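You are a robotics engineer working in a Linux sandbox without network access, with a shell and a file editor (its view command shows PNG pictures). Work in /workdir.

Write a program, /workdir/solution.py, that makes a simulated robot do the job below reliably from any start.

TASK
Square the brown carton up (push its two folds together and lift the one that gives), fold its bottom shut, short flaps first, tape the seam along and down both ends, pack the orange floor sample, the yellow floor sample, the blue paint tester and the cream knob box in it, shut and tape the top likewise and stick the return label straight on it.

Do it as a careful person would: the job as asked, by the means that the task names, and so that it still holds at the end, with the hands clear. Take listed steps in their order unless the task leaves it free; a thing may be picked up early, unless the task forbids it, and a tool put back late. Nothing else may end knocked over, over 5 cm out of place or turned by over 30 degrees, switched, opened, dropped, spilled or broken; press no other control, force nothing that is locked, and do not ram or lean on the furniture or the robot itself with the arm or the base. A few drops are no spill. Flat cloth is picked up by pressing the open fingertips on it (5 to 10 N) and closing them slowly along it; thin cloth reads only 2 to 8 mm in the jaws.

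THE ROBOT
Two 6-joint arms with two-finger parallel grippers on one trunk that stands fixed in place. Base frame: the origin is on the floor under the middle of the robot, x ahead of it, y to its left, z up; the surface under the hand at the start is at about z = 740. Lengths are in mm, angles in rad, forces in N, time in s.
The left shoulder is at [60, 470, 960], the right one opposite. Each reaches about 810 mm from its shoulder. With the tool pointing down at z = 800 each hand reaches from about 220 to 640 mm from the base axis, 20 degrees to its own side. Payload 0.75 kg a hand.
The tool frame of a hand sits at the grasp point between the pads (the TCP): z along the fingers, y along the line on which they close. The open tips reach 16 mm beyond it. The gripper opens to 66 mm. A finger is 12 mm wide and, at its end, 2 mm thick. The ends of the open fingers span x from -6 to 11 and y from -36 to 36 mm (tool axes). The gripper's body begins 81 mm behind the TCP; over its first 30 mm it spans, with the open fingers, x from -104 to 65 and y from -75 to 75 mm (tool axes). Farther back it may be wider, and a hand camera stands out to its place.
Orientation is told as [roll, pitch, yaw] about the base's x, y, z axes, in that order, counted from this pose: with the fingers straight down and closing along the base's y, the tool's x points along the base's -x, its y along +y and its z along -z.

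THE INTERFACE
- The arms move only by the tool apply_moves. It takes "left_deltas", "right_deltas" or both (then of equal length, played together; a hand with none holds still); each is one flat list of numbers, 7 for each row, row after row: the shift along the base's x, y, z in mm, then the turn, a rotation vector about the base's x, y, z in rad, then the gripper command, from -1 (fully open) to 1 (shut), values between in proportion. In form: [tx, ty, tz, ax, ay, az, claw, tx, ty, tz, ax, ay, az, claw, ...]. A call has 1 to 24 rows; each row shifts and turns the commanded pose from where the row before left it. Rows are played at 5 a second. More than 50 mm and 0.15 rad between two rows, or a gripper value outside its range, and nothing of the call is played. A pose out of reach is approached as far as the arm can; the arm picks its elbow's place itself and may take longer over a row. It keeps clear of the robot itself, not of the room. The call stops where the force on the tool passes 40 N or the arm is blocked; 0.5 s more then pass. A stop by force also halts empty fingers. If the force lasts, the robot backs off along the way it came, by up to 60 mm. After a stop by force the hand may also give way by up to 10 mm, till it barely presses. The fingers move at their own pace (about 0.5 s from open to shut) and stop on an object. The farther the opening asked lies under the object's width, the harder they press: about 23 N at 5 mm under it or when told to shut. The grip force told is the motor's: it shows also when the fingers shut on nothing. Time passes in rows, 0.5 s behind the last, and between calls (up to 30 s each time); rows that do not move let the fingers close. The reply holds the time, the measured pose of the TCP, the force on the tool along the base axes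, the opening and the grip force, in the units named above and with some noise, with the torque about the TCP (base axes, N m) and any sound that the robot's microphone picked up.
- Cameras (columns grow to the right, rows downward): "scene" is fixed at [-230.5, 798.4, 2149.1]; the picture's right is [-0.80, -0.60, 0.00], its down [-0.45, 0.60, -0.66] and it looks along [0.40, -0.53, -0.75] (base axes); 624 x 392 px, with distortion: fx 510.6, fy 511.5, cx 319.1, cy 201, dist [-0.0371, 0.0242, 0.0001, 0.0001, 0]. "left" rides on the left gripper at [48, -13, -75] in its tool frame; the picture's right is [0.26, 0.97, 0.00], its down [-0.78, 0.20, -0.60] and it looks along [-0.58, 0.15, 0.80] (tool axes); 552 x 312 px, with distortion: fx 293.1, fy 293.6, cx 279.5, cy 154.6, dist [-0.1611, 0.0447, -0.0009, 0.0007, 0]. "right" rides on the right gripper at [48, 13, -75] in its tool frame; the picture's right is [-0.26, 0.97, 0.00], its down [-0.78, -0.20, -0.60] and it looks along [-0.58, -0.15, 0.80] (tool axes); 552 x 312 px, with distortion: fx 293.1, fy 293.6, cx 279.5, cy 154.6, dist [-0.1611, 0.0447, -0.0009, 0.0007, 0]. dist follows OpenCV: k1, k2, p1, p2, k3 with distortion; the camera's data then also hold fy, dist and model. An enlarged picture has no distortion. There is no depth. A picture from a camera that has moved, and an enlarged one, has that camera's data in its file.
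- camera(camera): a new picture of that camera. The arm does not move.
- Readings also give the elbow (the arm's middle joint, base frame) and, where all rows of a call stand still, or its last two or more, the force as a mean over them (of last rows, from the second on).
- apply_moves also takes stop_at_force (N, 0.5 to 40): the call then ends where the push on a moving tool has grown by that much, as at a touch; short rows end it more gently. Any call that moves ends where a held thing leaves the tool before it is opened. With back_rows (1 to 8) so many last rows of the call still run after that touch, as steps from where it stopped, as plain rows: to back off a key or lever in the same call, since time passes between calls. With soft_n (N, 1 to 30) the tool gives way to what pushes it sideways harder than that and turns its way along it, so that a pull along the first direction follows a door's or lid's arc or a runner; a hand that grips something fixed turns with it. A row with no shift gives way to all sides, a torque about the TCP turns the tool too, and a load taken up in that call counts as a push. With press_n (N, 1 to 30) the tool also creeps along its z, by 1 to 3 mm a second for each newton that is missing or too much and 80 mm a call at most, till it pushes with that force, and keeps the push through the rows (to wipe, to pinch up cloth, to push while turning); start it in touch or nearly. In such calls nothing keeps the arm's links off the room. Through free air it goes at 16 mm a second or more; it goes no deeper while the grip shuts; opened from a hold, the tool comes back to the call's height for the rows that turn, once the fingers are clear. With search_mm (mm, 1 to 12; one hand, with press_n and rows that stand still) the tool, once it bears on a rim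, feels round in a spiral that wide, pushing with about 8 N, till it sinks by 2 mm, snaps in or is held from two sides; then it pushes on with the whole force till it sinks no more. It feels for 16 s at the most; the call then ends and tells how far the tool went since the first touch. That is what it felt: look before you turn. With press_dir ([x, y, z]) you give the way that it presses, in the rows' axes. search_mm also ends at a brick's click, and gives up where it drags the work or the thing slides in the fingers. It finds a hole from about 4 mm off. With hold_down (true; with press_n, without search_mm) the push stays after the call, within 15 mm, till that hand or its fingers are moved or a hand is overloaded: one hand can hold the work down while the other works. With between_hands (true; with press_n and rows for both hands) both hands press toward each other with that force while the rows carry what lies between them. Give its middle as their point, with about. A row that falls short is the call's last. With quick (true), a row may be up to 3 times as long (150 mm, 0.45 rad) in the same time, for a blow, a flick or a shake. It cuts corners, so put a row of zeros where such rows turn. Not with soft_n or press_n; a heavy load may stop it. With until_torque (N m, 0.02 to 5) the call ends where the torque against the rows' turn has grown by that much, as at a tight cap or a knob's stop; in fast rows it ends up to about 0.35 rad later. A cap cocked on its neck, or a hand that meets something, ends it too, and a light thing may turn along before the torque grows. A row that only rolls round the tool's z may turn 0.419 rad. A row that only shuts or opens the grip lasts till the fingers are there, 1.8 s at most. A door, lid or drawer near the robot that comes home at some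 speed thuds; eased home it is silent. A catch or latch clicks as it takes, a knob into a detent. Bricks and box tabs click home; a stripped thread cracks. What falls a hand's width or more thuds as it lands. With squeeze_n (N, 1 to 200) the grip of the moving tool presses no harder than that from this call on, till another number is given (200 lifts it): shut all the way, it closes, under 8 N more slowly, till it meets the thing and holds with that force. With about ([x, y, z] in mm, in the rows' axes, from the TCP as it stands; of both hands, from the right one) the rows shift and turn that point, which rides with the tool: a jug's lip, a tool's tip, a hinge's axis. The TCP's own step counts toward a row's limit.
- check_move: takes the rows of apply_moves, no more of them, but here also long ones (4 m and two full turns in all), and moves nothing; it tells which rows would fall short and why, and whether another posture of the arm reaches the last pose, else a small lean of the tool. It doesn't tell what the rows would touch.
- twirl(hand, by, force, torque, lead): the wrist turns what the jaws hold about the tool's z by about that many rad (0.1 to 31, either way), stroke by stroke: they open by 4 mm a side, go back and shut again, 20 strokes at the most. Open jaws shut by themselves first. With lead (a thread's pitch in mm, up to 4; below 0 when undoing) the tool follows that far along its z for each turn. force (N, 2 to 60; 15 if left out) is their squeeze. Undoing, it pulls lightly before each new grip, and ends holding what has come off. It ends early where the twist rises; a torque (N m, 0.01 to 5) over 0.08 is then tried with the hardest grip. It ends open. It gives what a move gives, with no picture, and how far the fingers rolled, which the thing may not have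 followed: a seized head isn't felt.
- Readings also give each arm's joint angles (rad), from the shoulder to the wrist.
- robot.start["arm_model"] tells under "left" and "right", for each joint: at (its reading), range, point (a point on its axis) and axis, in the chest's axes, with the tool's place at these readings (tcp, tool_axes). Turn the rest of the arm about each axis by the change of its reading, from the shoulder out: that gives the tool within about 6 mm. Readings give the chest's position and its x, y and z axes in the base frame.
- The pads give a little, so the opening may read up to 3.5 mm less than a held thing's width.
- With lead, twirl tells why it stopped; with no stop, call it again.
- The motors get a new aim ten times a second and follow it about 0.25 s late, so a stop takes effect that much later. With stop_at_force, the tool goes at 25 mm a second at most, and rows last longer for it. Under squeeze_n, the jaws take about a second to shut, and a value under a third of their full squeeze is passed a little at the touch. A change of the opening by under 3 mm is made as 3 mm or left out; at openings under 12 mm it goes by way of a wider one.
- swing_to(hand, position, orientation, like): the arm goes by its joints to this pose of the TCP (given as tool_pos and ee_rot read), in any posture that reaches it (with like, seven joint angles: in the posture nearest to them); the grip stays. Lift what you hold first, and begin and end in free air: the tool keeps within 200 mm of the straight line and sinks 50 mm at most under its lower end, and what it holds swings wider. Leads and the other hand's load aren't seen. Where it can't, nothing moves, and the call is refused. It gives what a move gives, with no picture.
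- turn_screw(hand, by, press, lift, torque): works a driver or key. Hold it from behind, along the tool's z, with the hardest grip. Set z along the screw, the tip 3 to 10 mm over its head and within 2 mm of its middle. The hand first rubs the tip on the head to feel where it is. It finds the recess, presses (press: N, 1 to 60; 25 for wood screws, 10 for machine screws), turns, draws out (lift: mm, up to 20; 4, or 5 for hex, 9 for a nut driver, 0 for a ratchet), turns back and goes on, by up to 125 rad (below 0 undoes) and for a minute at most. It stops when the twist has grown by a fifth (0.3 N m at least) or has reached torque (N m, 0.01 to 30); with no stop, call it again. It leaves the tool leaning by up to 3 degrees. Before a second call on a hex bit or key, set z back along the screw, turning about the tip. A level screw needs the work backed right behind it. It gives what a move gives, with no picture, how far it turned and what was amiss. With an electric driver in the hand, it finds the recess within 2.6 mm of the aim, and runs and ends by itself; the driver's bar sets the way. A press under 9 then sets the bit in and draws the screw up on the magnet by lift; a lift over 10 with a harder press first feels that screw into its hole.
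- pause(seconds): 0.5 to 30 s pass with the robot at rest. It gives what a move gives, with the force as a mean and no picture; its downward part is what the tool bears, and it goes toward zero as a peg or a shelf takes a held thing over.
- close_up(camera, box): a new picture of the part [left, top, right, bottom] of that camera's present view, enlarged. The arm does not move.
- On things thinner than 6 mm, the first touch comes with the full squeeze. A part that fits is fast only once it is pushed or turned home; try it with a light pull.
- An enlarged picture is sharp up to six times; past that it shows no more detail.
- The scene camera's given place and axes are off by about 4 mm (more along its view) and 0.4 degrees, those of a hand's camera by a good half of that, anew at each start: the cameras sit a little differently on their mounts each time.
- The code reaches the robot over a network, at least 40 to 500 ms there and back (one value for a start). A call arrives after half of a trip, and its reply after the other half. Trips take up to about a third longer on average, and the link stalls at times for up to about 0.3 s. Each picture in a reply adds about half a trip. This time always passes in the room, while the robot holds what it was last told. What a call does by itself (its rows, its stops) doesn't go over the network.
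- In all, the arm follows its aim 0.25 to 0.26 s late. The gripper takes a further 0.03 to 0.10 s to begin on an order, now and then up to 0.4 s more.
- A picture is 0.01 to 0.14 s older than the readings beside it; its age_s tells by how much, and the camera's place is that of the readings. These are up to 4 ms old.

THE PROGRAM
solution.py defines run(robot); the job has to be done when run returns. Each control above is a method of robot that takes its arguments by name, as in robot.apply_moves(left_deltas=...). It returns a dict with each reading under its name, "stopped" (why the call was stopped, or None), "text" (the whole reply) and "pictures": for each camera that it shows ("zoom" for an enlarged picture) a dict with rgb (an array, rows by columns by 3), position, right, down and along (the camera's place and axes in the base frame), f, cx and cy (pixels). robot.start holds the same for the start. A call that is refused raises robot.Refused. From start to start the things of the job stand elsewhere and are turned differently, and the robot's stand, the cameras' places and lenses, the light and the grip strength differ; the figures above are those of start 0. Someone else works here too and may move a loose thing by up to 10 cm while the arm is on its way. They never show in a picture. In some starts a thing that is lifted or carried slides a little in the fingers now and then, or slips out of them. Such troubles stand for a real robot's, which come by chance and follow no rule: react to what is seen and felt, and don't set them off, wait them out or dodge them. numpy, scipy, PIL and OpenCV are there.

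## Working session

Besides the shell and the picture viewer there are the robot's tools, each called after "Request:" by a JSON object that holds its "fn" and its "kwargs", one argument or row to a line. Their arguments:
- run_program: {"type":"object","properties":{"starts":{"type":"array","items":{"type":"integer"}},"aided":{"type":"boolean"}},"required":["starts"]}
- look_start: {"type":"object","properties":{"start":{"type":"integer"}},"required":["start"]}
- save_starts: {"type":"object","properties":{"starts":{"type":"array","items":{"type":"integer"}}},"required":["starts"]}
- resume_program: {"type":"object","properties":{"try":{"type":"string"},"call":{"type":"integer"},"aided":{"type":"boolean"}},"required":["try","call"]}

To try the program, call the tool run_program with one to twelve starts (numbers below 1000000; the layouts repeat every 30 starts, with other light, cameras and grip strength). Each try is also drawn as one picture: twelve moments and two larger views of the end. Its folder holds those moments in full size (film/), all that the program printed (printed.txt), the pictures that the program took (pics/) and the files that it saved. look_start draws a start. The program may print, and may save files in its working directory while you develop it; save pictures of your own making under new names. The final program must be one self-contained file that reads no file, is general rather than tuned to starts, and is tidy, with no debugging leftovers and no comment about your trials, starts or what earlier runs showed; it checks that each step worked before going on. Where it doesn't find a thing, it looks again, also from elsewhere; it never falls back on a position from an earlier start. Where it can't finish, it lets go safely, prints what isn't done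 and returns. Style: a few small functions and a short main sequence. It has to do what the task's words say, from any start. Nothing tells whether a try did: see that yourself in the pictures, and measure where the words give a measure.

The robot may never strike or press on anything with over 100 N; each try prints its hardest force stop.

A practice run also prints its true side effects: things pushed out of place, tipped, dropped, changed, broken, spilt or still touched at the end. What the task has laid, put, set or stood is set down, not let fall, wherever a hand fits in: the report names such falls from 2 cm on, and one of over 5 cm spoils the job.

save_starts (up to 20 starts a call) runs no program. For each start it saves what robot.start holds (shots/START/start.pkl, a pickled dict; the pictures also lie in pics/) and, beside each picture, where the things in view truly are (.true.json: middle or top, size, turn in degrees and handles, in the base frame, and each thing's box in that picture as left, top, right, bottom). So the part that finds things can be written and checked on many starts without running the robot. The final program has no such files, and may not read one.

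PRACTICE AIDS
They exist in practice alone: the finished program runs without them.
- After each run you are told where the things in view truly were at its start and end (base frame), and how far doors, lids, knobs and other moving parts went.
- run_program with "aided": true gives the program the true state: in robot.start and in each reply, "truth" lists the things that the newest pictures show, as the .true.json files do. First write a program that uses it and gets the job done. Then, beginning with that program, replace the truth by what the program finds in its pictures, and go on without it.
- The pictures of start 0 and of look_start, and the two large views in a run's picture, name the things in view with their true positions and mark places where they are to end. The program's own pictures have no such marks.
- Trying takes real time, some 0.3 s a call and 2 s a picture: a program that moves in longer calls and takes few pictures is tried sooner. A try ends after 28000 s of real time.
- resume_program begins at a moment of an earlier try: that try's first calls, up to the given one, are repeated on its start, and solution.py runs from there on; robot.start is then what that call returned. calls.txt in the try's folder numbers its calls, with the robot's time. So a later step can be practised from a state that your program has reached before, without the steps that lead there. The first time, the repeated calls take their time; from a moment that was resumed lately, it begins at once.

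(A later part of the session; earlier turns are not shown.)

```bash
cd /workdir; cat core.py; echo -------; cat dev.py; echo -------; cat steps.py; echo ------; cat solution.py
```

```text
import numpy as np
from scipy.spatial.transform import Rotation

HANDS = ("left", "right")
TABLE = 740.0
OPEN = 66.0


# ---------------------------------------------------------------- poses (4 x 4, mm and degrees)

def shift(x=0.0, y=0.0, z=0.0):
    pose = np.eye(4)
    pose[:3, 3] = x, y, z
    return pose


def turn(axis, degrees):
    i, j = {"x": (1, 2), "y": (2, 0), "z": (0, 1)}[axis]
    c, s = np.cos(np.radians(degrees)), np.sin(np.radians(degrees))
    pose = np.eye(4)
    pose[i, i], pose[i, j], pose[j, i], pose[j, j] = c, -s, s, c
    return pose


def pose_of(position, rotation):
    pose = shift(*position)
    pose[:3, :3] = rotation
    return pose


def inverse(pose):
    return pose_of(-pose[:3, :3].T @ pose[:3, 3], pose[:3, :3].T)


def apply(pose, points):
    return np.asarray(points, float) @ pose[:3, :3].T + pose[:3, 3]


def step_between(a, b):
    """Shift and rotation vector, in the base's axes, that lead from pose a to pose b."""
    return np.r_[b[:3, 3] - a[:3, 3], Rotation.from_matrix(b[:3, :3] @ a[:3, :3].T).as_rotvec()]


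def stepped(pose, step):
    return pose_of(pose[:3, 3] + step[:3], Rotation.from_rotvec(step[3:]).as_matrix() @ pose[:3, :3])


def lean(azimuth, tilt, roll=0.0):
    """Fingers tilted from straight down toward an azimuth; with no roll they are side by side."""
    return turn("z", azimuth) @ turn("y", 180 - tilt) @ turn("z", roll)


def tip_at(point, attitude, side=0.0):
    """Tool pose that puts the fingertips' middle, or the spot `side` mm along their line, on a point."""
    return shift(*point) @ attitude @ shift(-2, -side, -16)


# ---------------------------------------------------------------- kinematics

SHOULDER = {"left": np.array([60, 470, 960.0]), "right": np.array([60, -470, 960.0])}
UPPER_ARM, FOREARM, WRIST, CRANK = 305.85, 300.0, 199.8, 11.22
JOINT_LOW = np.array([-168, -98, 8, -168, -99, -167])
JOINT_HIGH = np.array([168, 64, 172, 168, 120, 167])
FRICTION_LAG = np.array([0.17, 0.55, 0.4, 0.2, 0.22, 0.2])
STIFFNESS = np.array([78, 250, 240, 30, 85, 20]) * 1000


def links(hand, q):
    """Poses of the elbow, the wrist and the tool at these joint angles."""
    upper = shift(*SHOULDER[hand]) @ turn("z", q[0]) @ turn("y", q[1] + CRANK)
    elbow = upper @ shift(z=UPPER_ARM) @ turn("y", q[2] - CRANK)
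    wrist = elbow @ shift(z=FOREARM) @ turn("z", q[3]) @ turn("y", q[4]) @ turn("z", q[5])
    return elbow, wrist, wrist @ shift(z=WRIST)


def postures(hand, pose):
    """Both wrist postures that give a tool pose; a stretched arm where it is out of reach."""
    w = apply(pose, [0, 0, -WRIST]) - SHOULDER[hand]
    d = min(np.linalg.norm(w), UPPER_ARM + FOREARM - 1e-6)
    bend = 180 - np.degrees(np.arccos((UPPER_ARM**2 + FOREARM**2 - d * d) / (2 * UPPER_ARM * FOREARM)))
    rise = np.arccos((UPPER_ARM**2 + d * d - FOREARM**2) / (2 * UPPER_ARM * d))
    q0, q1 = np.degrees([np.arctan2(w[1], w[0]), np.arctan2(np.hypot(w[0], w[1]), w[2]) - rise])
    m = (turn("z", q0) @ turn("y", q1 + bend)).T @ pose
    q3, q4, q5 = np.degrees([np.arctan2(m[1, 2], m[0, 2]), np.arccos(np.clip(m[2, 2], -1, 1)),
                             np.arctan2(m[2, 1], -m[2, 0])])
    arm = [q0, q1 - CRANK, bend + CRANK]
    return np.array([arm + [q3, q4, q5], arm + [q3 % 360 - 180, -q4, q5 % 360 - 180]])


def nearest_posture(hand, pose, near):
    return min(postures(hand, pose), key=lambda q: np.abs((q - near + 180) % 360 - 180).sum())


def deflection(hand, q, force, point):
    """Degrees by which the joints' aims must lead for a point of the tool to exert a force."""
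    spots = np.array([apply(links(hand, q + np.degrees(1e-4) * way)[2], point) for way in np.eye(7, 6)])
    return np.degrees((spots[:6] - spots[6]) @ force / 1e-4 / STIFFNESS)


def joint_room(q):
    """Degrees to the nearest joint limit; a nearly straight elbow counts as one."""
    return min((q - JOINT_LOW).min(), (JOINT_HIGH - q).min(), q[2] - CRANK - 12)


def path_room(hand, q, poses):
    """The least joint room along a path that is begun in the posture q."""
    room = np.inf
    for pose in poses:
        q = q + (nearest_posture(hand, pose, q) - q + 180) % 360 - 180
        room = min(room, joint_room(q))
    return room


# ---------------------------------------------------------------- moving the arms

class Trouble(Exception):
    """A step did not work."""


class Arms:
    """Plays paths on the soft arms, leading each joint by its friction lag."""

    def __init__(self, robot):
        self.robot, self.reading = robot, robot.start
        self.goal = {h: self.pose(h) for h in HANDS}
        self.command = dict(self.goal)
        self.lead = {h: np.zeros(6) for h in HANDS}
        self.opening = {h: OPEN for h in HANDS}
        self.force = {h: np.zeros(3) for h in HANDS}
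        self.contact = {h: np.array([2, 0, 16.0]) for h in HANDS}
        self.load = {h: (0.0, np.zeros(3)) for h in HANDS}

    def pose(self, hand):
        rotation = Rotation.from_euler("xyz", self.reading[hand + "_ee_rot"]).as_matrix()
        return pose_of(self.reading[hand + "_tool_pos"], rotation) @ turn("y", 180)

    def joints(self, hand):
        q = np.degrees(self.reading[hand + "_joint angles"])[[0, 1, 3, 4, 5, 6]]
        return q * [-1, 1, 1, -1, 1, -1] if hand == "left" else q

    def width(self, hand):
        return self.reading[hand + "_gripper_width"]

    def tip(self, hand, side=0.0):
        return apply(self.pose(hand), [2, side, 16])

    def _rows(self, hand, poses, forces):
        q = nearest_posture(hand, self.goal[hand], self.joints(hand))
        rows = []
        for pose, force in zip(poses, forces):
            q_next = nearest_posture(hand, pose, q)
            self.lead[hand] = np.clip(self.lead[hand] + 4 * (q_next - q), -FRICTION_LAG, FRICTION_LAG)
            q = q_next
            weight, middle = self.load[hand]
            extra = deflection(hand, q, force, self.contact[hand]) + deflection(hand, q, [0, 0, weight], middle)
            command = links(hand, q + self.lead[hand] + extra)[2]
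            rows += [*step_between(self.command[hand], command), 1 - 2 * self.opening[hand] / OPEN]
            self.command[hand], self.goal[hand], self.force[hand] = command, pose, force
        return [float(v) for v in rows]

    def move(self, paths, step=30.0, free=True, wait=0, push=None, **options):
        """Takes each hand through its poses; `free` says that they end touching nothing firm, and
        `push` gives for a hand the force that it exerts at each pose, or at all of them."""
        forces = {h: np.broadcast_to((push or {}).get(h, self.force[h]), (len(paths[h]), 3)) for h in paths}
        poses, pushes = {h: [self.goal[h]] for h in paths}, {h: [self.force[h]] for h in paths}
        for i, targets in enumerate(zip(*paths.values())):
            steps = {h: step_between(poses[h][-1], t) for h, t in zip(paths, targets)}
            n = 1 + int(max(max(np.linalg.norm(s[:3]) / step, np.linalg.norm(s[3:]) / 0.11,
                                np.linalg.norm(forces[h][i] - pushes[h][-1]) / 2.5) for h, s in steps.items()))
            for h in paths:
                poses[h] += [stepped(poses[h][-1], steps[h] * (k + 1) / n) for k in range(n)]
                pushes[h] += list(np.linspace(pushes[h][-1], forces[h][i], n + 1)[1:])
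        for h in paths:
            poses[h], pushes[h] = (rows[h][1:] + rows[h][-1:] * wait for rows in (poses, pushes))
        for k in range(0, len(poses[h]), 24):
            deltas = {h + "_deltas": self._rows(h, poses[h][k:k + 24], pushes[h][k:k + 24]) for h in paths}
            self.reading = self.robot.apply_moves(**deltas, **options)
            if self.reading["stopped"] or "out of reach" in self.reading["text"]:
                for h in paths:
                    self.goal[h] = self.command[h] = self.pose(h)
                    self.lead[h], self.force[h] = np.zeros(6), np.zeros(3)
                return False
        if free:
            for h in paths:
                self.command[h] = stepped(self.command[h], step_between(self.goal[h], self.pose(h)))
        return True

    def go(self, hand, *poses, push=None, **options):
        return self.move({hand: list(poses)}, push=None if push is None else {hand: push}, **options)

    def settle(self, hand, pose, step=30.0, within=1.5):
        """Goes to a pose in free air and corrects until the reading agrees."""
        for _ in range(3):
            self.go(hand, pose, step=step)
            if np.linalg.norm(self.pose(hand)[:3, 3] - pose[:3, 3]) < within:
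                break
            self.goal[hand] = self.pose(hand)

    def grip(self, hand, opening, **options):
        self.opening[hand] = opening
        self.go(hand, self.goal[hand], wait=3, free=False, **options)

    def joint_path(self, hand, end):
        """Poses on the way to a posture by the joints, never lower than the straight line."""
        start = nearest_posture(hand, self.goal[hand], self.joints(hand))
        heights = self.goal[hand][2, 3], links(hand, end)[2][2, 3]
        path = []
        for share in np.linspace(0, 1, 13)[1:]:
            way = links(hand, start + share * (end - start))[2]
            way[2, 3] = max(way[2, 3], np.interp(share, (0, 1), heights))
            path.append(way)
        return path

    def swing(self, hand, q):
        pose = links(hand, q)[2]
        like = np.radians(q * [-1, 1, 1, -1, 1, -1] if hand == "left" else q)
        self.reading = self.robot.swing_to(
            hand=hand, position=pose[:3, 3].tolist(), like=np.insert(like, 2, 0).tolist(),
            orientation=Rotation.from_matrix((pose @ turn("y", 180))[:3, :3]).as_euler("xyz").tolist())
        self.goal[hand], self.command[hand], self.lead[hand] = pose, self.pose(hand), np.zeros(6)

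    def travel(self, targets, **options):
        """Goes by the joints to the first of a hand's poses, in the posture that suits them all."""
        paths = {}
        for h, poses in targets.items():
            now = self.joints(h)
            end = max(postures(h, poses[0]), key=lambda q: min(path_room(h, q, poses), 15) - np.abs(q - now).sum() / 100)
            if end[4] * now[4] < 0:
                self.swing(h, end)
            paths[h] = self.joint_path(h, end)
        return self.move(paths, **options)
-------
"""development helpers round core.py"""
import pickle,os,glob,sys
from core import *
import core, lib, geo
np.set_printoptions(precision=1,suppress=True,linewidth=200)
def pr(T): return (T[:3,3],T[:3,:3])
class Dev(Arms):
    walls=False
    def __init__(s,robot):
        super().__init__(robot); s.log=[]; s.logf='/workdir/tmp/devlog/%s.pkl'%os.path.basename(os.getcwd()); s.T={}; s.mem={}
        if s.reading['time_s']>0.5:
            here=np.r_[s.reading['left_tool_pos'],s.reading['right_tool_pos']]; best=None
            for f in glob.glob('/workdir/tmp/devlog/*.pkl'):
                for t,p,st in pickle.load(open(f,'rb')):
                    d=np.abs(p-here).max()+abs(t-s.reading['time_s'])
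                    if best is None or d<=best[0]: best=(d,st)
            if best and best[0]<3: s.restore(pickle.loads(best[1]))
            else: print('NO RESUME MATCH',best and best[0])
    def restore(s,st):
        s.goal,s.command,s.lead,s.opening,s.mem=st[:5]
        if len(st)>5: s.force,s.contact,s.load=st[5:8]
    def save(s):
        s.log.append((s.reading['time_s'],np.r_[s.reading['left_tool_pos'],s.reading['right_tool_pos']],pickle.dumps((s.goal,s.command,s.lead,s.opening,s.mem,s.force,s.contact,s.load))))
        pickle.dump(s.log,open(s.logf,'wb'))
    def move(s,paths,**k):
        ok=super().move(paths,**k)
        if not ok and 'as much as was asked' not in str(s.reading['stopped']): print('!! t%.0f'%s.reading['time_s'],s.reading['stopped'],[l[:170] for l in s.reading['text'].split('\n') if 'out of reach' in l])
        s.T.update({t['name']:t for t in s.reading.get('truth',[])}); s.save(); return ok
    def cam(s,c):
        r=s.robot.camera(camera=c); s.T.update({t['name']:t for t in r.get('truth',[])}); return r['pictures'][c]
    def zoom(s,c,P,w):
        pic=s.cam(c); u,v=lib.project(pic,P)[0]; H,W=pic['rgb'].shape[:2]; hh=w*H/W; u=np.clip(u,w,W-w); v=np.clip(v,hh,H-hh)
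        return s.robot.close_up(camera=c,box=[int(x) for x in(u-w,v-hh,u+w,v+hh)])['pictures']['zoom']
    def show(s,tag,*hands):
        print(tag,'t%.0f'%s.reading['time_s'],*['| %s tip %s err %s F %s w %.0f'%(h[0],s.tip(h),s.pose(h)[:3,3]-s.goal[h][:3,3],np.array(s.reading[h+'_force']).round(),s.width(h)) for h in hands],'|',s.st())
    def st(s):
        T={t['name']:t for t in s.reading.get('truth',[])}; c=T.get('brown carton',{})
        w=' '.join('%s%s'%(n[13].upper(),[int(x) for x in t['centre']]) for n,t in T.items() if n.endswith('wall') and n[13] in 'lr') if s.walls else ''
        return '%s %s %s %s '%(c.get('centre'),c.get('yaw'),c.get('tilt'),w)+' '.join('%s:%.0f'%(''.join(w[0] for w in n[13:].split()),t['now']) for n,t in sorted(T.items()) if 'now' in t and abs(t['now'])>0.9 and 'back wall' not in n)
    def flat(s):
        c=s.T['brown carton']; return shift(*c['centre'][:2],TABLE)@turn('z',c['yaw']+90)
def chk(L=None,R=None,wl=66,wr=66,**k): geo.check(L=L if L is None else pr(L)+(wl,),R=R if R is None else pr(R)+(wr,),**k)
def cb(F,th=2,bot=(0,0,0,0),top=(0,0,0,0)):
    T=F@shift(z=3)@turn('z',-90); return geo.carton_boxes(T[:3,3],T[:3,:3],th,bot,top)
def gunb(x,y,yaw):
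    c=np.array([x,y,769.]); R=turn('z',yaw)[:3,:3]; return {'handle':geo.box([-153,-28,-20],[-35,-6,29],c,R),'roll':geo.box([-30,-45,-29],[70,59,29],c,R)}

def Cb(C,th=90,bot=(0,0,0,0),top=(0,0,0,0)):
    """C: centre frame, X=v (to top flaps), Y=-u, Z=front->back"""
    T=C@shift(z=-80)@turn('z',-90); return geo.carton_boxes(T[:3,3],T[:3,:3],th,bot,top)
def truthC(T):
    """centre frame from truth of walls"""
    return {n[13:]:(t['centre'],t.get('now')) for n,t in T.items() if n.startswith('brown carton')}

def Sb(S,bot=(0,0,0,0),top=(0,0,0,0)):
    """S: frame at the middle of the upper short-flap hinges, x away, y left; standing on top flaps"""
    return Cb(S@shift(z=-47)@turn('y',90),90,bot,top)
def touch(point,normal,att,half=2):
    """tool pose whose nearest fingertip corner lies on the surface through point"""
    c=np.array([[x,y,0] for x in(-6,6) for y in(-half,half)])@att[:3,:3].T
    return tip_at(np.array(point)-np.array(normal)*(c@normal).min(),att)
-------
from dev import *
SG={'left':1,'right':-1}
def rot(T): return pose_of([0,0,0],T[:3,:3])
def sc(p): return np.sin(np.radians(p)),np.cos(np.radians(p))
def both(f): return {h:f(h) for h in HANDS}
def standing(a):
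    a.cam('scene'); c=a.T['brown carton']; return shift(*c['centre'][:2],918)@turn('z',c['yaw']+90)@shift(81.5)
def stand_up(a,C0,end):
    d=step_between(C0,end); yaw0=np.degrees(np.arctan2(C0[1,0],C0[0,0])); yaw1=np.degrees(np.arctan2(end[1,0],end[0,0]))
    def Cs(s): return shift(*(C0[:3,3]+s*d[:3]))@shift(z=48*np.sin(np.pi*s)**0.6)@turn('z',yaw0+s*(yaw1-yaw0))@turn('y',90*s)
    def H(h,s,d=0): return Cs(s)@shift(-47,SG[h]*111.5)@turn('z',-SG[h]*(3+s*(12 if h=='left' else 6)))@shift(-54-d,0,22*(1-s*0)+d*0.2*(1-s))@lean(0,76)
    a.opening={'left':44,'right':44}
    S=np.linspace(0,1,13)
    a.travel({h:[shift(z=170)@H(h,0,70)]+[H(h,s) for s in S] for h in HANDS})
    a.move({h:[shift(z=30)@H(h,0,70),H(h,0,55),H(h,0)] for h in HANDS}); a.move({h:[H(h,0)] for h in HANDS})
    a.opening={'left':0,'right':0}; a.move({h:[H(h,0)] for h in HANDS},wait=3,free=False); a.show('pinch',*HANDS)
    a.move({h:[H(h,s) for s in S[1:]] for h in HANDS},step=12,free=False)
    a.move({h:[shift(z=-6)@H(h,1)] for h in HANDS},step=2,free=False); a.show('down',*HANDS)
    a.opening={'left':44,'right':44}; a.move({h:[a.goal[h]] for h in HANDS},wait=3,free=False)
    a.move({h:[H(h,1,55)@turn('y',-20)] for h in HANDS},step=20); a.show('free',*HANDS)
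def fold_short(a,B):
    def N(h,p): s,c=sc(p); return np.array([0,SG[h]*c,s])
    def P(h,p,r=None,off=0):
        s,c=sc(p); n=N(h,p); r=r or np.interp(p,(60,150),(48,36))
        return B@touch(np.array([-15*np.interp(p,(40,120),(0,1)),SG[h]*(110-r*s),r*c])+n*(3+off),n,lean(-90*SG[h],np.interp(p,(0,90,130),(42,28,21)),-90*SG[h]),1)@shift(y=SG[h]*34)
    A=range(0,161,10); a.opening={'left':66,'right':66}
    for h in HANDS: a.contact[h]=np.array([2,-SG[h]*34,16.])
    a.travel({h:[P(h,0,115,50)]+[P(h,p) for p in A] for h in HANDS})
    a.move({h:[P(h,0,48,30),P(h,0,48,12)] for h in HANDS}); a.show('near',*HANDS)
    for part in (A[:5],A[5:10],A[10:]):
        a.move({h:[P(h,p) for p in part] for h in HANDS},push={h:[-B[:3,:3]@N(h,p)*np.interp(p,(0,50,100,160),(2,3.5,4.5,7)) for p in part] for h in HANDS},step=6,free=False); a.show(part[-1],*HANDS)
    a.move({h:[a.goal[h]] for h in HANDS},wait=10,free=False)
    a.move({h:[P(h,p) for p in (140,120,100,80)]+[P(h,80,45,80)] for h in HANDS},push={h:[0,0,0] for h in HANDS},step=10); a.show('free',*HANDS)
    for h in HANDS: a.contact[h]=np.array([2,0,16.])
def fold_long(a,B,far=-36):
    L,R=HANDS; Rm=B[:3,:3]
    def pinch(p,d=0): return B@shift(81.5,0,3.5)@turn('y',-p)@shift(0,55+d*0.3,58+d)@lean(-90,45)
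    def N(side,p): s,c=sc(p); return np.array([side*c,0,s])
    def spot(side,p,y,r,off): s,c=sc(p); return np.array([side*(80-r*s),y,3.5+r*c])+N(side,p)*(3+off)
    def PR(p,r=None,off=0): return B@touch(spot(-1,p,np.interp(p,(40,80),(25,-25)),r or np.interp(p,(40,90),(62,50)),off),N(-1,p),lean(0,np.interp(p,(0,90),(50,30))))
    def PL(p,off=0): return B@touch(spot(1,p,50,np.interp(p,(40,90),(58,47)),off),N(1,p),lean(-90,45),0)@shift(y=-33)
    a.opening={L:50,R:0}
    a.move({h:[shift(0,SG[h]*50,50)@a.goal[h]] for h in HANDS})
    a.travel({L:[pinch(far,80),pinch(far),PL(0),PL(90)],R:[PR(0,130,50),PR(0),PR(90)]})
    a.move({L:[pinch(far,40),pinch(far)],R:[PR(0,62,40),PR(0,62,14)]}); a.grip(L,0); a.show('brace',L,R)
    for part in ((0,10,20),(30,40,50),(60,70,80,90)):
        a.go(R,*[PR(p) for p in part],push=[-Rm@N(-1,p)*np.interp(p,(0,50,90),(2,4,6)) for p in part],step=6,free=False); a.show(part[-1],L,R)
    a.go(R,PR(90),push=[0,0,-11],free=False); a.show('pin',L,R)
    a.grip(L,66); a.contact[L]=np.array([2,33,16.])
    a.go(L,PL(far*0.6,12),PL(0,4),step=8,free=False); a.show('pad',L,R)
    for part in ((10,20),(30,40,50),(60,70,80,90)):
        a.go(L,*[PL(p) for p in part],push=[-Rm@N(1,p)*np.interp(p,(0,50,90),(2,4,6)) for p in part],step=6,free=False); a.show(part[-1],L,R)
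    a.contact[L]=np.array([2,0,16.]); a.go(L,PL(90),push=[0,0,-14],free=False)
    a.go(R,PR(90,50,60),push=[0,0,0],step=10); a.show('held',L,R)
------
import sys
sys.path.insert(0,'/workdir')
from steps import *
def run(robot):
    a=Dev(robot)
    a.go('left',shift(y=20,z=100)@a.goal['left']); a.go('right',shift(x=-20,y=-100,z=100)@a.goal['right'])
    stand_up(a,shift(469,64,823),shift(395,-75,870.5)@turn('z',30))
    B=standing(a); print(B[:3,3]); fold_short(a,B)
    B=standing(a); print(B[:3,3]); fold_long(a,B); a.cam('scene'); a.cam('left')
```

```bash
cd /workdir; cat tmp/v.sh; cat geo.py; cat lib.py | head -60; cat fake.py; cat tmp/f.py; tail -30 runs/053_start20/calls.txt | cut -c1-150; cat runs/053_start20/printed.txt
```

```text
#!/bin/bash
# v.sh run cols width pattern...  -> tmp/a.png
d=$(ls -d /workdir/runs/$1*); c=$2; w=$3; shift 3; f=""
for p in "$@"; do f="$f $(ls $d/$p)"; done
python3 /workdir/tmp/sheet.py /workdir/tmp/a.png $c $w $f
from lib import *
def box(lo,hi,p=np.zeros(3),R=np.eye(3)):
    lo,hi=np.minimum(lo,hi).astype(float),np.maximum(lo,hi).astype(float); return (np.array(p)+R@(lo+hi)/2,R,(hi-lo)/2)
def hand_boxes(h,p,R,w=66):
    B={}; s=-13 if h=='left' else 13
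    for k in(1,-1):
        for i,(z0,z1) in enumerate(((16,8),(8,-4),(-4,-20),(-20,-38),(-38,-55),(-55,-81))):
            a=min((16-(z0+z1)/2)/71,1)
            B['f%+d_%d'%(k,i)]=box([-4-18*a,k*w/2,z0],[8+19*a,k*(w/2+2+26*a),z1],p,R)
    B['rail']=box([-35,-75,-105],[25,75,-81],p,R); B['body']=box([-35,-35,-215],[35,35,-105],p,R)
    B['d405']=box([-108,-22,-140],[-62,22,-83],p,R); B['brk']=box([-70,-22,-140],[-30,22,-115],p,R); B['cam']=box([35,s-14,-92],[65,s+14,-62],p,R)
    return B
def link(a,b,r):
    d=b-a; return ((a+b)/2,frame(d,y=np.cross(d,[0.01,0.02,1])),np.array([r,r,np.linalg.norm(d)/2]))
def arm_boxes(h,p,R,w=66):
    B=hand_boxes(h,p,R,w); q=ik(h,p,R)[0][0]; _,_,e,wr=fk(h,q,True)
    B['fore']=link(e,wr,28); B['upper']=link(SH[h],e,35); return B
def carton_boxes(p,R,th=90,bot=(0,0,0,0),top=(0,0,0,0)):
    """frame: origin middle of front wall's inner face, x=u, y=v (toward top), z into the carton; flaps: front,right,back,left"""
    t=np.radians(th); e=np.array([np.cos(t),0,np.sin(t)]); A=np.array([-110.,0,0]); C=-A; B={}
    for n,a,b,k in zip(('front','right','back','left'),(A,C,C+160*e,A+160*e),(C,C+160*e,A+160*e,A),range(4)):
        L=np.linalg.norm(b-a); x=(b-a)/L; W=R@np.column_stack([x,[0,1,0],np.cross(x,[0,1,0])]); o=p+R@(a+b)/2; hv=50.5 if k%2==0 else 47
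        B[n]=box([-L/2,-hv,-3],[L/2,hv,0],o,W)
        for s,nm,an in((-1,'b',bot),(1,'t',top)):
            B[n+'_'+nm]=box([-L/2+3,0,-3],[L/2-3,80*s,0],o+W@[0,s*hv,0],W@Rx(s*np.radians(an[k])))
    return B
def gap(a,b):
    """separating-axis lower bound of the distance of two boxes"""
    ax=np.vstack([a[1].T,b[1].T,np.cross(a[1].T[:,None],b[1].T[None]).reshape(-1,3),(b[0]-a[0])[None]]); n=np.linalg.norm(ax,axis=1); ax=ax[n>1e-6]/n[n>1e-6,None]
    return (np.abs(ax@(b[0]-a[0]))-np.abs(ax@a[1])@a[2]-np.abs(ax@b[1])@b[2]).max()
def near(A,B,lim=15,skip=()):
    out=[(round(gap(a,b)),i,j) for i,a in A.items() for j,b in B.items() if np.linalg.norm(a[0]-b[0])<np.linalg.norm(a[2])+np.linalg.norm(b[2])+lim and not any(s in i+':'+j for s in skip)]
    return sorted(o for o in out if o[0]<lim)[:3]
ROOM={'table':box([250,-700,700],[900,700,740]),'platform':box([-200,-700,500],[175,700,822])}
def check(L=None,R=None,things={},tag='',lim=15,skip=('_0:','_1:')):
    S={}; txt=tag
    for h,t in(('left',L),('right',R)):
        if t is None: continue
        S[h]=arm_boxes(h,*t); txt+=' %s %s %s'%(h[0],reach(h,*t[:2]),near(S[h],{**ROOM,**things},lim,skip))
    if len(S)==2: txt+=' LR %s'%near(S['left'],S['right'],30)
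    print(txt)
import numpy as np, cv2
from scipy.spatial.transform import Rotation as Rot
R0=np.diag([-1.,1,-1])
np.set_printoptions(precision=1,suppress=True,linewidth=200)
def unit(v):
    v=np.array(v,float); return v/np.linalg.norm(v)
def rot(v): return Rot.from_rotvec(np.array(v,float)).as_matrix()
def rvec(R): return Rot.from_matrix(R).as_rotvec()
def rpy(r,p,y): return Rot.from_euler('xyz',[r,p,y],degrees=True).as_matrix()@R0
def frame(z,y=None,x=None):
    z=unit(z)
    if y is not None:
        y=np.array(y,float); y=unit(y-z*(y@z)); x=np.cross(y,z)
    else:
        x=np.array(x,float); x=unit(x-z*(x@z)); y=np.cross(z,x)
    return np.column_stack([x,y,z])
class Bot:
    def __init__(s,robot):
        s.robot=robot; s.r=robot.start; s.cmd={}; s.grip={}
        for h in('left','right'):
            s.cmd[h]=s.pose(h); s.grip[h]=-1.0 if s.r[h+'_gripper_width']>60 else 1.0
    def pose(s,h):
        return np.array(s.r[h+'_tool_pos'],float), Rot.from_euler('xyz',s.r[h+'_ee_rot']).as_matrix()@R0
    def show(s,tag=''):
        for h in('left','right'):
            p,R=s.pose(h); cp,cR=s.cmd[h]
            print(tag,h[0],'t%.0f'%s.r['time_s'],p,'err',p-cp,np.degrees(rvec(R@cR.T)),'F',s.r[h+'_force'],'w',s.r[h+'_gripper_width'],s.r['stopped'] or '')
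    def go(s,left=None,right=None,step=45,ang=0.14,grip={},hold=0,**kw):
        T={h:t for h,t in(('left',left),('right',right)) if t is not None}
        n=1
        for h,(p,R) in T.items():
            cp,cR=s.cmd[h]
            n=max(n,int(np.ceil(np.linalg.norm(np.array(p)-cp)/step)),int(np.ceil(np.linalg.norm(rvec(R@cR.T))/ang)))
        s.grip.update(grip)
        rows={h:[list((np.array(p)-s.cmd[h][0])/n)+list(rvec(R@s.cmd[h][1].T)/n)+[s.grip[h]]]*n+[[0]*6+[s.grip[h]]]*hold for h,(p,R) in T.items()}
        for i in range(0,n+hold,24):
            s.r=s.robot.apply_moves(**{h+'_deltas':[float(x) for r in rows[h][i:i+24] for x in r] for h in T},**kw)
            if s.r['stopped']: break
        for h,(p,R) in T.items(): s.cmd[h]=(np.array(p,float),R) if not s.r['stopped'] else s.pose(h)
        return s.r
    def swing(s,h,p,R,like=None):
        kw={} if like is None else {'like':like}
        s.r=s.robot.swing_to(hand=h,position=[float(x) for x in p],orientation=[float(x) for x in Rot.from_matrix(R@R0).as_euler('xyz')],**kw)
        s.cmd[h]=(np.array(p,float),R)
    def cam(s,c): 
        r=s.robot.camera(camera=c); s.truth={t['name']:t for t in r.get('truth',[])}
        return r['pictures'][c]
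    def zoom(s,c,box): return s.robot.close_up(camera=c,box=[int(x) for x in box])['pictures']['zoom']
def project(pic,P):
    P=np.atleast_2d(np.array(P,float))-pic['position']
    z=P@pic['along']; x=P@pic['right']/z; y=P@pic['down']/z
    if 'dist' in pic:
        k1,k2,p1,p2,k3=pic['dist']; r2=x*x+y*y; k=1+k1*r2+k2*r2*r2+k3*r2**3
        x,y=x*k+2*p1*x*y+p2*(r2+2*x*x),y*k+p1*(r2+2*y*y)+2*p2*x*y
    return np.column_stack([pic['f']*x+pic['cx'],pic.get('fy',pic['f'])*y+pic['cy']])

CAM={'left':(np.array([48,-13,-75.]),np.array([[0.26,0.97,0],[-0.78,0.20,-0.60],[-0.58,0.15,0.80]]).T),
     'right':(np.array([48,13,-75.]),np.array([[-0.26,0.97,0],[-0.78,-0.20,-0.60],[-0.58,-0.15,0.80]]).T)}
def aim(h,target,dist,R,up=0.2):
    """TCP pose with orientation R that puts target in the upper middle of the picture at dist."""
"""offline stand-in for the robot: plays rows on the kinematic model and reports the tightest joints / gaps"""
from dev import *
import dev
class Fake:
    def __init__(s,q={'left':[-52,6,79,0,96,-52],'right':[40,-6,97,0,90,40]},truth=()):
        s.q={h:np.array(q[h],float) for h in HANDS}; s.w={h:66. for h in HANDS}; s.t=0.; s.truth=list(truth); s.things=lambda:{}; s.start=s.read(); s.n=0
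    def read(s):
        r={'time_s':s.t,'stopped':None,'text':'','truth':s.truth,'pictures':{'scene':None,'left':None,'right':None}}
        for h in HANDS:
            T=links(h,s.q[h])[2]; q=np.radians(s.q[h]*([-1,1,1,-1,1,-1] if h=='left' else 1))
            r.update({h+'_tool_pos':T[:3,3],h+'_ee_rot':Rotation.from_matrix((T@turn('y',180))[:3,:3]).as_euler('xyz'),h+'_joint angles':np.insert(q,2,0),h+'_gripper_width':s.w[h],h+'_force':np.zeros(3)})
        return r
    def apply_moves(s,**k):
        s.n+=1; rows={h:np.reshape(k[h+'_deltas'],(-1,7)) for h in HANDS if h+'_deltas' in k}; worst={}
        for i in range(len(next(iter(rows.values())))):
            for h in rows:
                T=stepped(links(h,s.q[h])[2],rows[h][i,:6]); q=nearest_posture(h,T,s.q[h]); q=s.q[h]+(q-s.q[h]+180)%360-180; s.q[h]=q; s.w[h]=33*(1-rows[h][i,6])
                if joint_room(q)<6: worst[h]=min(worst.get(h,(99,)),(round(joint_room(q)),str(q.round())))
            s.t+=0.2
            if i%2==0:
                S={h:geo.arm_boxes(h,*pr(links(h,s.q[h])[2]),s.w[h]) for h in HANDS}
                for key,g in [(h+'-room',geo.near(S[h],{**geo.ROOM,**s.things()},8,('_0:','_1:'))) for h in rows]+[('LR',geo.near(S['left'],S['right'],12))]:
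                    if g: worst[key]=min(worst.get(key,(99,)),g[0])
        if worst: print('   call',s.n,worst)
        return s.read()
    def swing_to(s,hand,like,**k):
        s.n+=1; print('   call',s.n,'swing',hand); s.q[hand]=np.degrees(np.delete(like,2))*([-1,1,1,-1,1,-1] if hand=='left' else 1); return s.read()
    def camera(s,camera): return s.read()
    def pause(s,seconds): return s.read()
Dev.save=lambda s:None
Dev.show=lambda s,tag,*h:print(tag,end=' | ')
import sys; sys.path.insert(0,'/workdir')
from fake import *
import solution, steps
f=Fake(truth=[{'name':'brown carton','centre':[395-70.6,-75-40.7,871],'yaw':-60}])
B=shift(395,-75,918)@turn('z',30)
f.things=lambda:{k:v for k,v in Sb(B).items() if k in('front_b','back_b','front','back')} if 12<=f.n<=18 else {}
solution.run(f)
for h in HANDS: 
    att=lean(-90*steps.SG[h],21,-90*steps.SG[h]); print(h,'y',att[:3,1],'x',att[:3,0])
61 125.0 s apply_moves
62 126.4 s apply_moves
63 128.8 s apply_moves
64 130.2 s apply_moves
65 130.2 s camera
66 133.3 s apply_moves
67 134.7 s apply_moves
68 137.4 s apply_moves
69 140.0 s apply_moves
70 143.2 s apply_moves
71 146.0 s apply_moves
72 150.2 s apply_moves
73 150.2 s camera
74 151.6 s apply_moves
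75 157.0 s apply_moves
76 158.6 s apply_moves
77 159.9 s apply_moves
78 161.9 s apply_moves
79 163.9 s apply_moves
80 166.6 s apply_moves
81 167.8 s apply_moves
82 169.6 s apply_moves
83 172.2 s apply_moves
84 173.7 s apply_moves
85 175.5 s apply_moves
86 177.7 s apply_moves
87 179.2 s apply_moves
88 181.2 s apply_moves
89 181.2 s camera
90 181.3 s camera
NO RESUME MATCH 60.09999999999995
pinch t118 | l tip [381.4 173.3 838.5] err [-1.7 -3.9 -0.7] F [-1.  1.  2.] w 2 | r tip [383.  -47.3 838.6] err [-0.1  2.1 -0.6] F [-0. -2.  1.] w 2 | [467.0, 66.0, 742.0] -90.0 0  bbf:-36 lbf:-3 lw:91 rbf:-5 rw:91
down t126 | l tip [349.   35.5 950.7] err [ 0.6 -3.1  1.7] F [ 2. -3. 10.] w 2 | r tip [ 467.2 -164.4  952.4] err [-0.4  4.3  2.4] F [10.  6.  8.] w 2 | [323.0, -116.0, 872.0] -60.0 90  bbf:-36 lbf:-12 lw:92 rbf:-9 rw:92
free t130 | l tip [ 346.    49.5 1003.7] err [-0.1 -4.1 -3.5] F [ 0. -0. -3.] w 43 | r tip [ 475.3 -168.9 1003.8] err [-1.   4.5 -5.5] F [10.  6.  2.] w 44 | [322.0, -116.0, 871.0] -60.0 90  bbf:-36 lbf:-5 lw:91 rbf:-4 rw:91
[392.6 -75.2 918. ]
near t135 | l tip [312.9  59.  939.9] err [-4.1  3.4 -3.2] F [-3.  4. -1.] w 66 | r tip [ 465.1 -205.7  940.6] err [-2.9  0.3 -2.7] F [ 9.  3. -0.] w 66 | [322.0, -116.0, 871.0] -60.0 90  bbf:-36 lbf:-5 lw:91 rbf:-4 rw:91
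40 t137 | l tip [340.6  18.5 937. ] err [ 2.6 -0.8  0. ] F [-5.  8.  2.] w 65 | r tip [ 456.4 -180.8  937.3] err [  9.  -11.1   0.4] F [10. -3.  2.] w 65 | [325.0, -117.0, 871.0] -60.0 90  bbf:-36 lbf:40 lw:90 rbf:26 rw:90
90 t140 | l tip [341.9   3.8 904.9] err [ 5.5  0.6 -0.6] F [-2.  4.  3.] w 66 | r tip [ 435.4 -165.7  907.4] err [ 2.7 -2.5  2.1] F [7. 2. 6.] w 66 | [317.0, -121.0, 871.0] -61.0 90  bbf:-36 lbf:91 lw:92 rbf:86 rw:92
160 t143 | l tip [317.5  29.4 868.8] err [ 0.9  3.1 -4.4] F [  6. -10.   0.] w 66 | r tip [ 441.8 -196.   871.2] err [-0.8 -3.9 -2. ] F [-2.  6.  2.] w 66 | [311.0, -126.0, 871.0] -61.0 90  lbf:167 lw:93 rbf:162 rw:93
free t150 | l tip [336.1  14.  987. ] err [ 4.9 -2.1 -4. ] F [ 0.  0. -4.] w 66 | r tip [ 442.  -172.6  988.2] err [ 1.2  1.6 -2.9] F [ 1.  1. -2.] w 66 | [311.0, -124.0, 871.0] -60.0 90  bbf:-36 lbf:97 lw:92 rbf:95 rw:92
[381.6 -83.2 918. ]
brace t160 | l tip [451.   10.5 954.6] err [-1.7  0.5 -3.4] F [-4.  3.  2.] w 2 | r tip [ 280.1 -112.8  980.4] err [-1.6 -0.7 -3. ] F [-2. -4. -1.] w 0 | [309.0, -121.0, 872.0] -60.0 90  bbf:-37 lbf:96 lw:91 rbf:95 rw:91
20 t162 | l tip [462.   18.9 954.6] err [ 8.9  8.9 -3.4] F [-1.  4.  0.] w 2 | r tip [313.5 -93.2 980.3] err [-0.2  0.3 -1.4] F [-5. -7. -1.] w 0 | [322.0, -118.0, 882.0] -59.0 94  bbf:-33 fbf:6 lbf:96 lw:91 rbf:95 rw:91
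50 t164 | l tip [478.4  33.9 953.2] err [24.9 23.9 -4.7] F [2. 7. 0.] w 2 | r tip [337.3 -89.  957.7] err [-6.4  1.6 -4.4] F [-10.  -9.   0.] w 0 | [343.0, -109.0, 896.0] -56.0 99  bbf:-25 btf:3 fbf:7 lbf:96 lw:91 rbf:95 rw:91
90 t167 | l tip [480.8  35.1 954.3] err [27.2 25.2 -3.7] F [3. 8. 1.] w 3 | r tip [ 359.5 -122.   920.1] err [-8.2 -1.9 -7.3] F [-10. -10.   5.] w 0 | [359.0, -115.0, 871.0] -53.0 90  bbf:-34 btf:12 fbf:2 lbf:96 lw:92 rbf:95 rw:92
pin t168 | l tip [480.8  35.1 954.4] err [27.2 25.2 -3.6] F [2. 6. 1.] w 3 | r tip [ 359.7 -121.9  919.8] err [-8.  -1.8 -7.5] F [-8. -7. 11.] w 0 | [360.0, -115.0, 871.0] -53.0 90  bbf:-34 btf:11 fbf:2 lbf:96 lw:92 rbf:95 rw:92
pad t172 | l tip [425.1   3.9 969.2] err [ 21.5  16.3 -10. ] F [ 9. -3. -4.] w 66 | r tip [ 362.  -122.8  918.8] err [-5.8 -2.6 -8.6] F [-5. -5.  8.] w 0 | [367.0, -110.0, 871.0] -44.0 82  bbf:-13 fbf:7 ftf:-6 lbf:96 lw:88 rbf:95 rw:88
20 t174 | l tip [412.2  -3.5 970.8] err [28.1 20.2 -6.5] F [12.  0. -1.] w 66 | r tip [ 362.2 -124.   918. ] err [-5.5 -3.8 -9.3] F [-6. -6.  9.] w 0 | [367.0, -111.0, 871.0] -42.0 81  bbf:13 fbf:9 ftf:-5 lbf:96 lw:88 rbf:95 rw:88
50 t176 | l tip [407.2  -5.2 959.5] err [42.7 29.9 -2.5] F [9. 8. 6.] w 66 | r tip [ 362.1 -124.4  918. ] err [-5.6 -4.2 -9.3] F [-8. -7. 14.] w 0 | [365.0, -113.0, 870.0] -42.0 84  bbf:33 fbf:6 ftf:3 lbf:96 lw:89 rbf:95 rw:89
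90 t178 | l tip [399.3 -10.1 936.2] err [41.9 29.3  7.4] F [ 3. 12. 19.] w 66 | r tip [ 362.6 -125.4  917.7] err [-5.1 -5.1 -9.6] F [-8. -8. 11.] w 0 | [362.0, -118.0, 870.0] -39.0 89  bbf:68 fbf:2 ftf:12 lbf:96 lw:88 rbf:95 rw:88
held t181 | l tip [386.6 -15.4 920.2] err [29.6 23.8 -8.3] F [ 7.  1. 16.] w 66 | r tip [ 368.5 -120.   985.1] err [ 0.5 -0.1 -2.4] F [-2. -2. -2.] w 0 | [349.0, -133.0, 914.0] -39.0 110  bbf:88 btf:-51 fbf:2 lbf:112 lw:89 rbf:95 rw:89
```

View /workdir/start0/pics/000_scene.png

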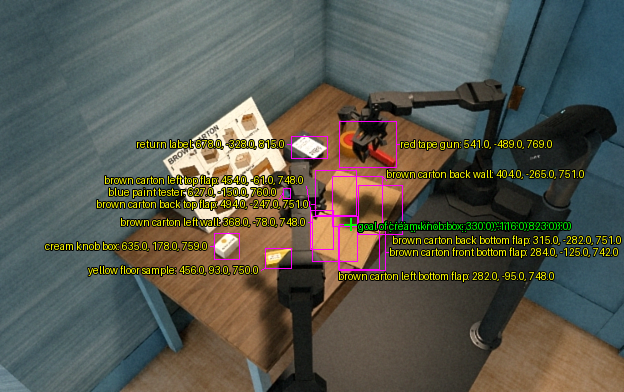

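```bash
cd /workdir; for r in 050 051 052; do echo == $r; cat runs/${r}_start20/printed.txt | cut -c1-260; done; ls runs/052_start20; cat runs/052_start20/solution.py 2>/dev/null | head -50
```

```text
== 050
near t159 | l tip [271.3 -42.9 978.3] err [-7.1  1.1  4.8] F [-0. -2.  3.] w 0 | r tip [547.3 -54.9 948.6] err [ -1.7  -0.9 -12.9] F [12.  6.  0.] w 0 | [311.0, -45.0, 871.0] -91.0 90  bbf:-36 ftf:1 lbf:67 lw:88 rbf:72 rw:88
near t161 | l tip [290.6 -45.8 971.2] err [-3.6 -1.8 -2.3] F [-5.  5. -1.] w 0 | r tip [496.1 -59.  975.5] err [ 4.8 -5.   9. ] F [11.  4.  1.] w 0 | [300.0, -43.0, 871.0] -96.0 90  bbf:-9 fbf:5 ftf:1 lbf:67 lw:90 rbf:71 rw:90
10 t163 | l tip [308.1 -48.2 970.5] err [-9.7 -4.2 -3. ] F [-11.   9.   1.] w 0 | r tip [484.  -67.5 977. ] err [ 12.9 -13.5   3.4] F [16.  2. -1.] w 0 | [313.0, -44.0, 871.0] -100.0 90  bbf:6 btf:1 fbf:7 lbf:67 lw:90 rbf:72 rw:90
20 t164 | l tip [310.6 -50.4 970.4] err [-15.5  -6.3  -1.8] F [-12.  11.   2.] w 0 | r tip [483.9 -75.7 977.1] err [ 20.9 -21.6   4.7] F [16.  0.  1.] w 0 | [314.0, -46.0, 871.0] -102.0 90  bbf:6 btf:1 fbf:7 lbf:67 lw:90 rbf:72 rw:90
30 t165 | l tip [315.1 -52.8 970.2] err [-18.9  -8.7   0.6] F [-16.  15.   6.] w 0 | r tip [484.1 -84.7 977.4] err [ 29.1 -30.6   7.5] F [19. -3.  3.] w 0 | [318.0, -48.0, 871.0] -105.0 90  bbf:6 fbf:7 ftf:1 lbf:67 lw:90 rbf:72 rw:90
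50 t166 | l tip [322.6 -56.8 969.8] err [-26.1 -12.6   9.4] F [-21.  20.  12.] w 0 | r tip [485.7 -98.9 978. ] err [ 44.9 -44.8  17.3] F [25. -6. 10.] w 0 | [324.0, -50.0, 871.0] -109.0 90  bbf:6 fbf:7 ftf:2 lbf:68 lw:90 rbf:72 rw:90
!! t168 stopped in row 4 (right hand): the arm was blocked (hand on something outside); the commanded pose is now the measured one []
70 t168 | l tip [324.6 -60.7 967.7] err [0. 0. 0.] F [ 1. -1.  1.] w 0 | r tip [ 488.5 -106.2  980. ] err [0. 0. 0.] F [-6. -4. -2.] w 0 | [328.0, -52.0, 871.0] -111.0 90  bbf:6 fbf:6 ftf:1 lbf:68 lw:90 rbf:72 rw:90
!! t172 stopped in row 19 (right hand): the arm was blocked (hand on something outside); the commanded pose is now the measured one []
90 t172 | l tip [321.  -62.1 953.9] err [0. 0. 0.] F [ 0. -2.  0.] w 0 | r tip [ 492.5 -104.9  969.8] err [0. 0. 0.] F [ 2. -1. -0.] w 0 | [329.0, -51.0, 872.0] -112.0 90  bbf:7 fbf:6 ftf:1 lbf:68 lw:90 rbf:72 rw:90
== 051
near t156 | l tip [396.6  26.8 961.4] err [-0.5 -0.   5.4] F [ 1. -0.  2.] w 0 | r tip [ 396.1 -125.2  960.2] err [-1.  -0.3  4.2] F [ 1. -1.  2.] w 0 | [312.0, -46.0, 871.0] -90.0 90  bbf:-36 ftf:1 lbf:67 lw:88 rbf:72 rw:88
110 t159 | l tip [396.4  21.2 904.4] err [-0.5  4.6 -4.5] F [-7.  5.  4.] w 0 | r tip [ 397.7 -119.8  904.6] err [ 0.8 -5.2 -4.3] F [-3. -2.  3.] w 0 | [316.0, -46.0, 871.0] -90.0 90  bbf:-36 btf:3 ftf:-1 lbf:116 lw:88 rbf:116 rw:88
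130 t161 | l tip [396.7  26.1 891.5] err [-0.2  4.4 -3.6] F [-5.  2.  1.] w 0 | r tip [ 397.9 -124.   890.5] err [ 0.9 -4.3 -4.6] F [-3. -1.  1.] w 0 | [315.0, -46.0, 871.0] -90.0 90  bbf:-36 btf:2 lbf:135 lw:88 rbf:136 rw:88
140 t162 | l tip [396.5  30.1 885.9] err [-0.4  4.1 -2.9] F [-5.  2.  1.] w 0 | r tip [ 398.8 -129.   884.7] err [ 1.8 -5.  -4. ] F [-4. -1.  1.] w 0 | [315.0, -46.0, 871.0] -90.0 90  bbf:-36 btf:2 lbf:145 lw:88 rbf:146 rw:88
150 t163 | l tip [396.8  36.2 880.8] err [-0.2  4.7 -2.4] F [-5.  4. -0.] w 0 | r tip [ 399.8 -135.   880.3] err [ 2.7 -5.6 -2.9] F [-6. -1.  2.] w 0 | [315.0, -46.0, 871.0] -90.0 90  bbf:-36 btf:2 lbf:155 lw:88 rbf:155 rw:88
160 t164 | l tip [394.6  37.3 880. ] err [-2.4 -0.1  1.3] F [-5.  1.  2.] w 0 | r tip [ 397.6 -136.1  879.8] err [ 0.5 -0.7  1.1] F [-4.  2.  4.] w 0 | [312.0, -46.0, 871.0] -90.0 90  bbf:-36 ftf:1 lbf:157 lw:88 rbf:157 rw:88
held t167 | l tip [394.6  37.4 879.9] err [-2.4 -0.   1.2] F [-4.  1.  3.] w 0 | r tip [ 397.7 -136.2  879.7] err [ 0.6 -0.7  1. ] F [-3.  2.  3.] w 0 | [313.0, -46.0, 871.0] -90.0 90  bbf:-36 ftf:1 lbf:157 lw:88 rbf:157 rw:88
free t171 | l tip [397.9  28.4 983.8] err [ 1.   0.4 -5.7] F [ 0.  0. -3.] w 0 | r tip [ 398.8 -124.6  984.5] err [ 1.8  1.4 -5. ] F [ 2.  1. -4.] w 0 | [312.0, -46.0, 871.0] -90.0 90  bbf:-36 ftf:1 lbf:94 lw:88 rbf:94
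later t183 | [312.0, -46.0, 871.0] -90.0 90  bbf:-36 lbf:94 lw:88 rbf:94 rw:88
== 052
near t186 | l tip [274.1 -61.8 978.9] err [-4.3  3.2  2.4] F [-0. -2.  3.] w 0 | r tip [549.4 -34.1 964.8] err [  0.5  -1.  -11.6] F [14.  8.  0.] w 0 | [312.0, -46.0, 871.0] -90.0 90  bbf:-36 ftf:1 lbf:94 lw:88 rbf:94 rw:88
near t188 | l tip [284.5 -66.9 974.5] err [-3.7 -1.8 -2. ] F [-5.  6. -1.] w 0 | r tip [501.8 -39.5 989.4] err [ 6.4 -6.7 12.6] F [12.  5.  4.] w 0 | [296.0, -48.0, 871.0] -92.0 90  bbf:-21 fbf:5 ftf:1 lbf:94 lw:89 rbf:94 rw:89
10 t191 | l tip [318.1 -64.  977.5] err [-0.6 -2.1  0.9] F [-7.  5.  1.] w 0 | r tip [468.  -36.1 986.7] err [-2.2 -0.1  9.8] F [9. 5. 2.] w 0 | [316.0, -44.0, 879.0] -92.0 93  bbf:24 btf:9 fbf:9 ftf:1 lbf:93 lw:88 rbf:94 rw:88
30 t192 | l tip [329.  -59.5 969.4] err [-6.9 -3.9 -2.8] F [-7.  5.  0.] w 0 | r tip [452.8 -45.6 978.8] err [ 0.2 -3.2  6.1] F [10.  5.  2.] w 0 | [327.0, -38.0, 871.0] -99.0 90  bbf:38 btf:3 fbf:13 ftf:1 lbf:93 lw:88 rbf:93 rw:88
50 t193 | l tip [337.6 -58.  963.5] err [-13.7  -8.7   1.2] F [-7.  1.  6.] w 0 | r tip [437.1 -53.  970.1] err [ 0.2 -4.2  7.5] F [9. 4. 2.] w 0 | [332.0, -39.0, 871.0] -99.0 90  bbf:54 btf:6 fbf:17 ftf:-2 lbf:93 lw:88 rbf:93 rw:88
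70 t195 | l tip [363.7 -47.9 952.7] err [ 0.6 -1.7  5.2] F [-4.  2.  8.] w 0 | r tip [420.3 -55.4 953.4] err [-4.7 -3.4  5.9] F [7. 2. 3.] w 0 | [371.0, -34.0, 872.0] -104.0 90  bbf:18 btf:1 fbf:10 ftf:-2 lbf:93 lw:88 rbf:93 rw:88
90 t196 | l tip [367.6 -50.4 950.6] err [-1.5 -4.  21.4] F [-4.  7. 22.] w 0 | r tip [427.9 -59.7 952.4] err [ 8.1 -8.1 23.2] F [ 9.  1. 19.] w 0 | [367.0, -34.0, 871.0] -104.0 90  bbf:18 fbf:16 ftf:1 lbf:93 lw:88 rbf:93 rw:88
95 t197 | l tip [368.6 -50.7 950.4] err [-0.9 -4.3 25.7] F [-5.  8. 25.] w 0 | r tip [429.6 -60.3 952.3] err [10.1 -8.7 27.7] F [ 8. -1. 21.] w 0 | [368.0, -34.0, 871.0] -104.0 90  bbf:18 fbf:16 lbf:93 lw:89 rbf:93 rw:89
free t203 | l tip [ 347.2  -53.6 1010.9] err [ 3.  -1.3 -6.9] F [-0. -0. -4.] w 0 | r tip [ 441.3  -47.1 1024. ] err [-3.  -1.5  5.6] F [ 1. -1. -4.] w 0 | [368.0, -34.0, 871.0] -104.0 90  bbf:18 fbf:5 lbf:93 lw:89 rbf:93
calls.txt
film
film.png
pics
printed.txt
solution.py
import sys
sys.path.insert(0,'/workdir')
from dev import *
SG={'left':1,'right':-1}
S=shift(394,-49,918)
def N(h,phi): return np.array([-SG[h]*np.cos(np.radians(phi)),0,np.sin(np.radians(phi))])
def P(h,phi,r=55,off=0):
    s,c=np.sin(np.radians(phi)),np.cos(np.radians(phi)); n=N(h,phi)
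    return S@touch(np.array([-SG[h]*(80-r*s),SG[h]*np.interp(phi,(0,60),(-16,3)),3.5+r*c])+n*(3+off),n,lean(-90*SG[h],45,180) if h=='right' else lean(-80,45,180))
def run(robot):
    a=Dev(robot)
    a.move({h:[shift(0,SG[h]*40,70)@a.goal[h]] for h in HANDS})
    a.move({'left':[shift(z=90)@P('left',0,55,30),P('left',0,55,30)],'right':[shift(z=90)@P('right',0,55,70),P('right',0,55,70)]}); a.show('near',*HANDS)
    a.move({'left':[P('left',0,55,20)],'right':[P('right',0,55,16)]},step=8,free=False); a.show('near',*HANDS)
    for part in ((0,10),(20,30),(40,50),(60,70),(80,90),(95,)):
        a.move({h:[P(h,p) for p in part] for h in HANDS},push={h:[-N(h,p)*np.interp(p,(0,40),(1.5,3.3)) for p in part] for h in HANDS},step=5,free=False); a.show(part[-1],*HANDS)
    a.move({h:[a.goal[h]] for h in HANDS},wait=10,free=False); a.cam('scene')
    a.move({h:[P(h,70),P(h,50),shift(z=50)@P(h,40)] for h in HANDS},push={h:[0,0,0] for h in HANDS},step=10); a.show('free',*HANDS)
    a.move({h:[shift(0,SG[h]*100,40)@a.goal[h]] for h in HANDS}); a.cam('scene')
```

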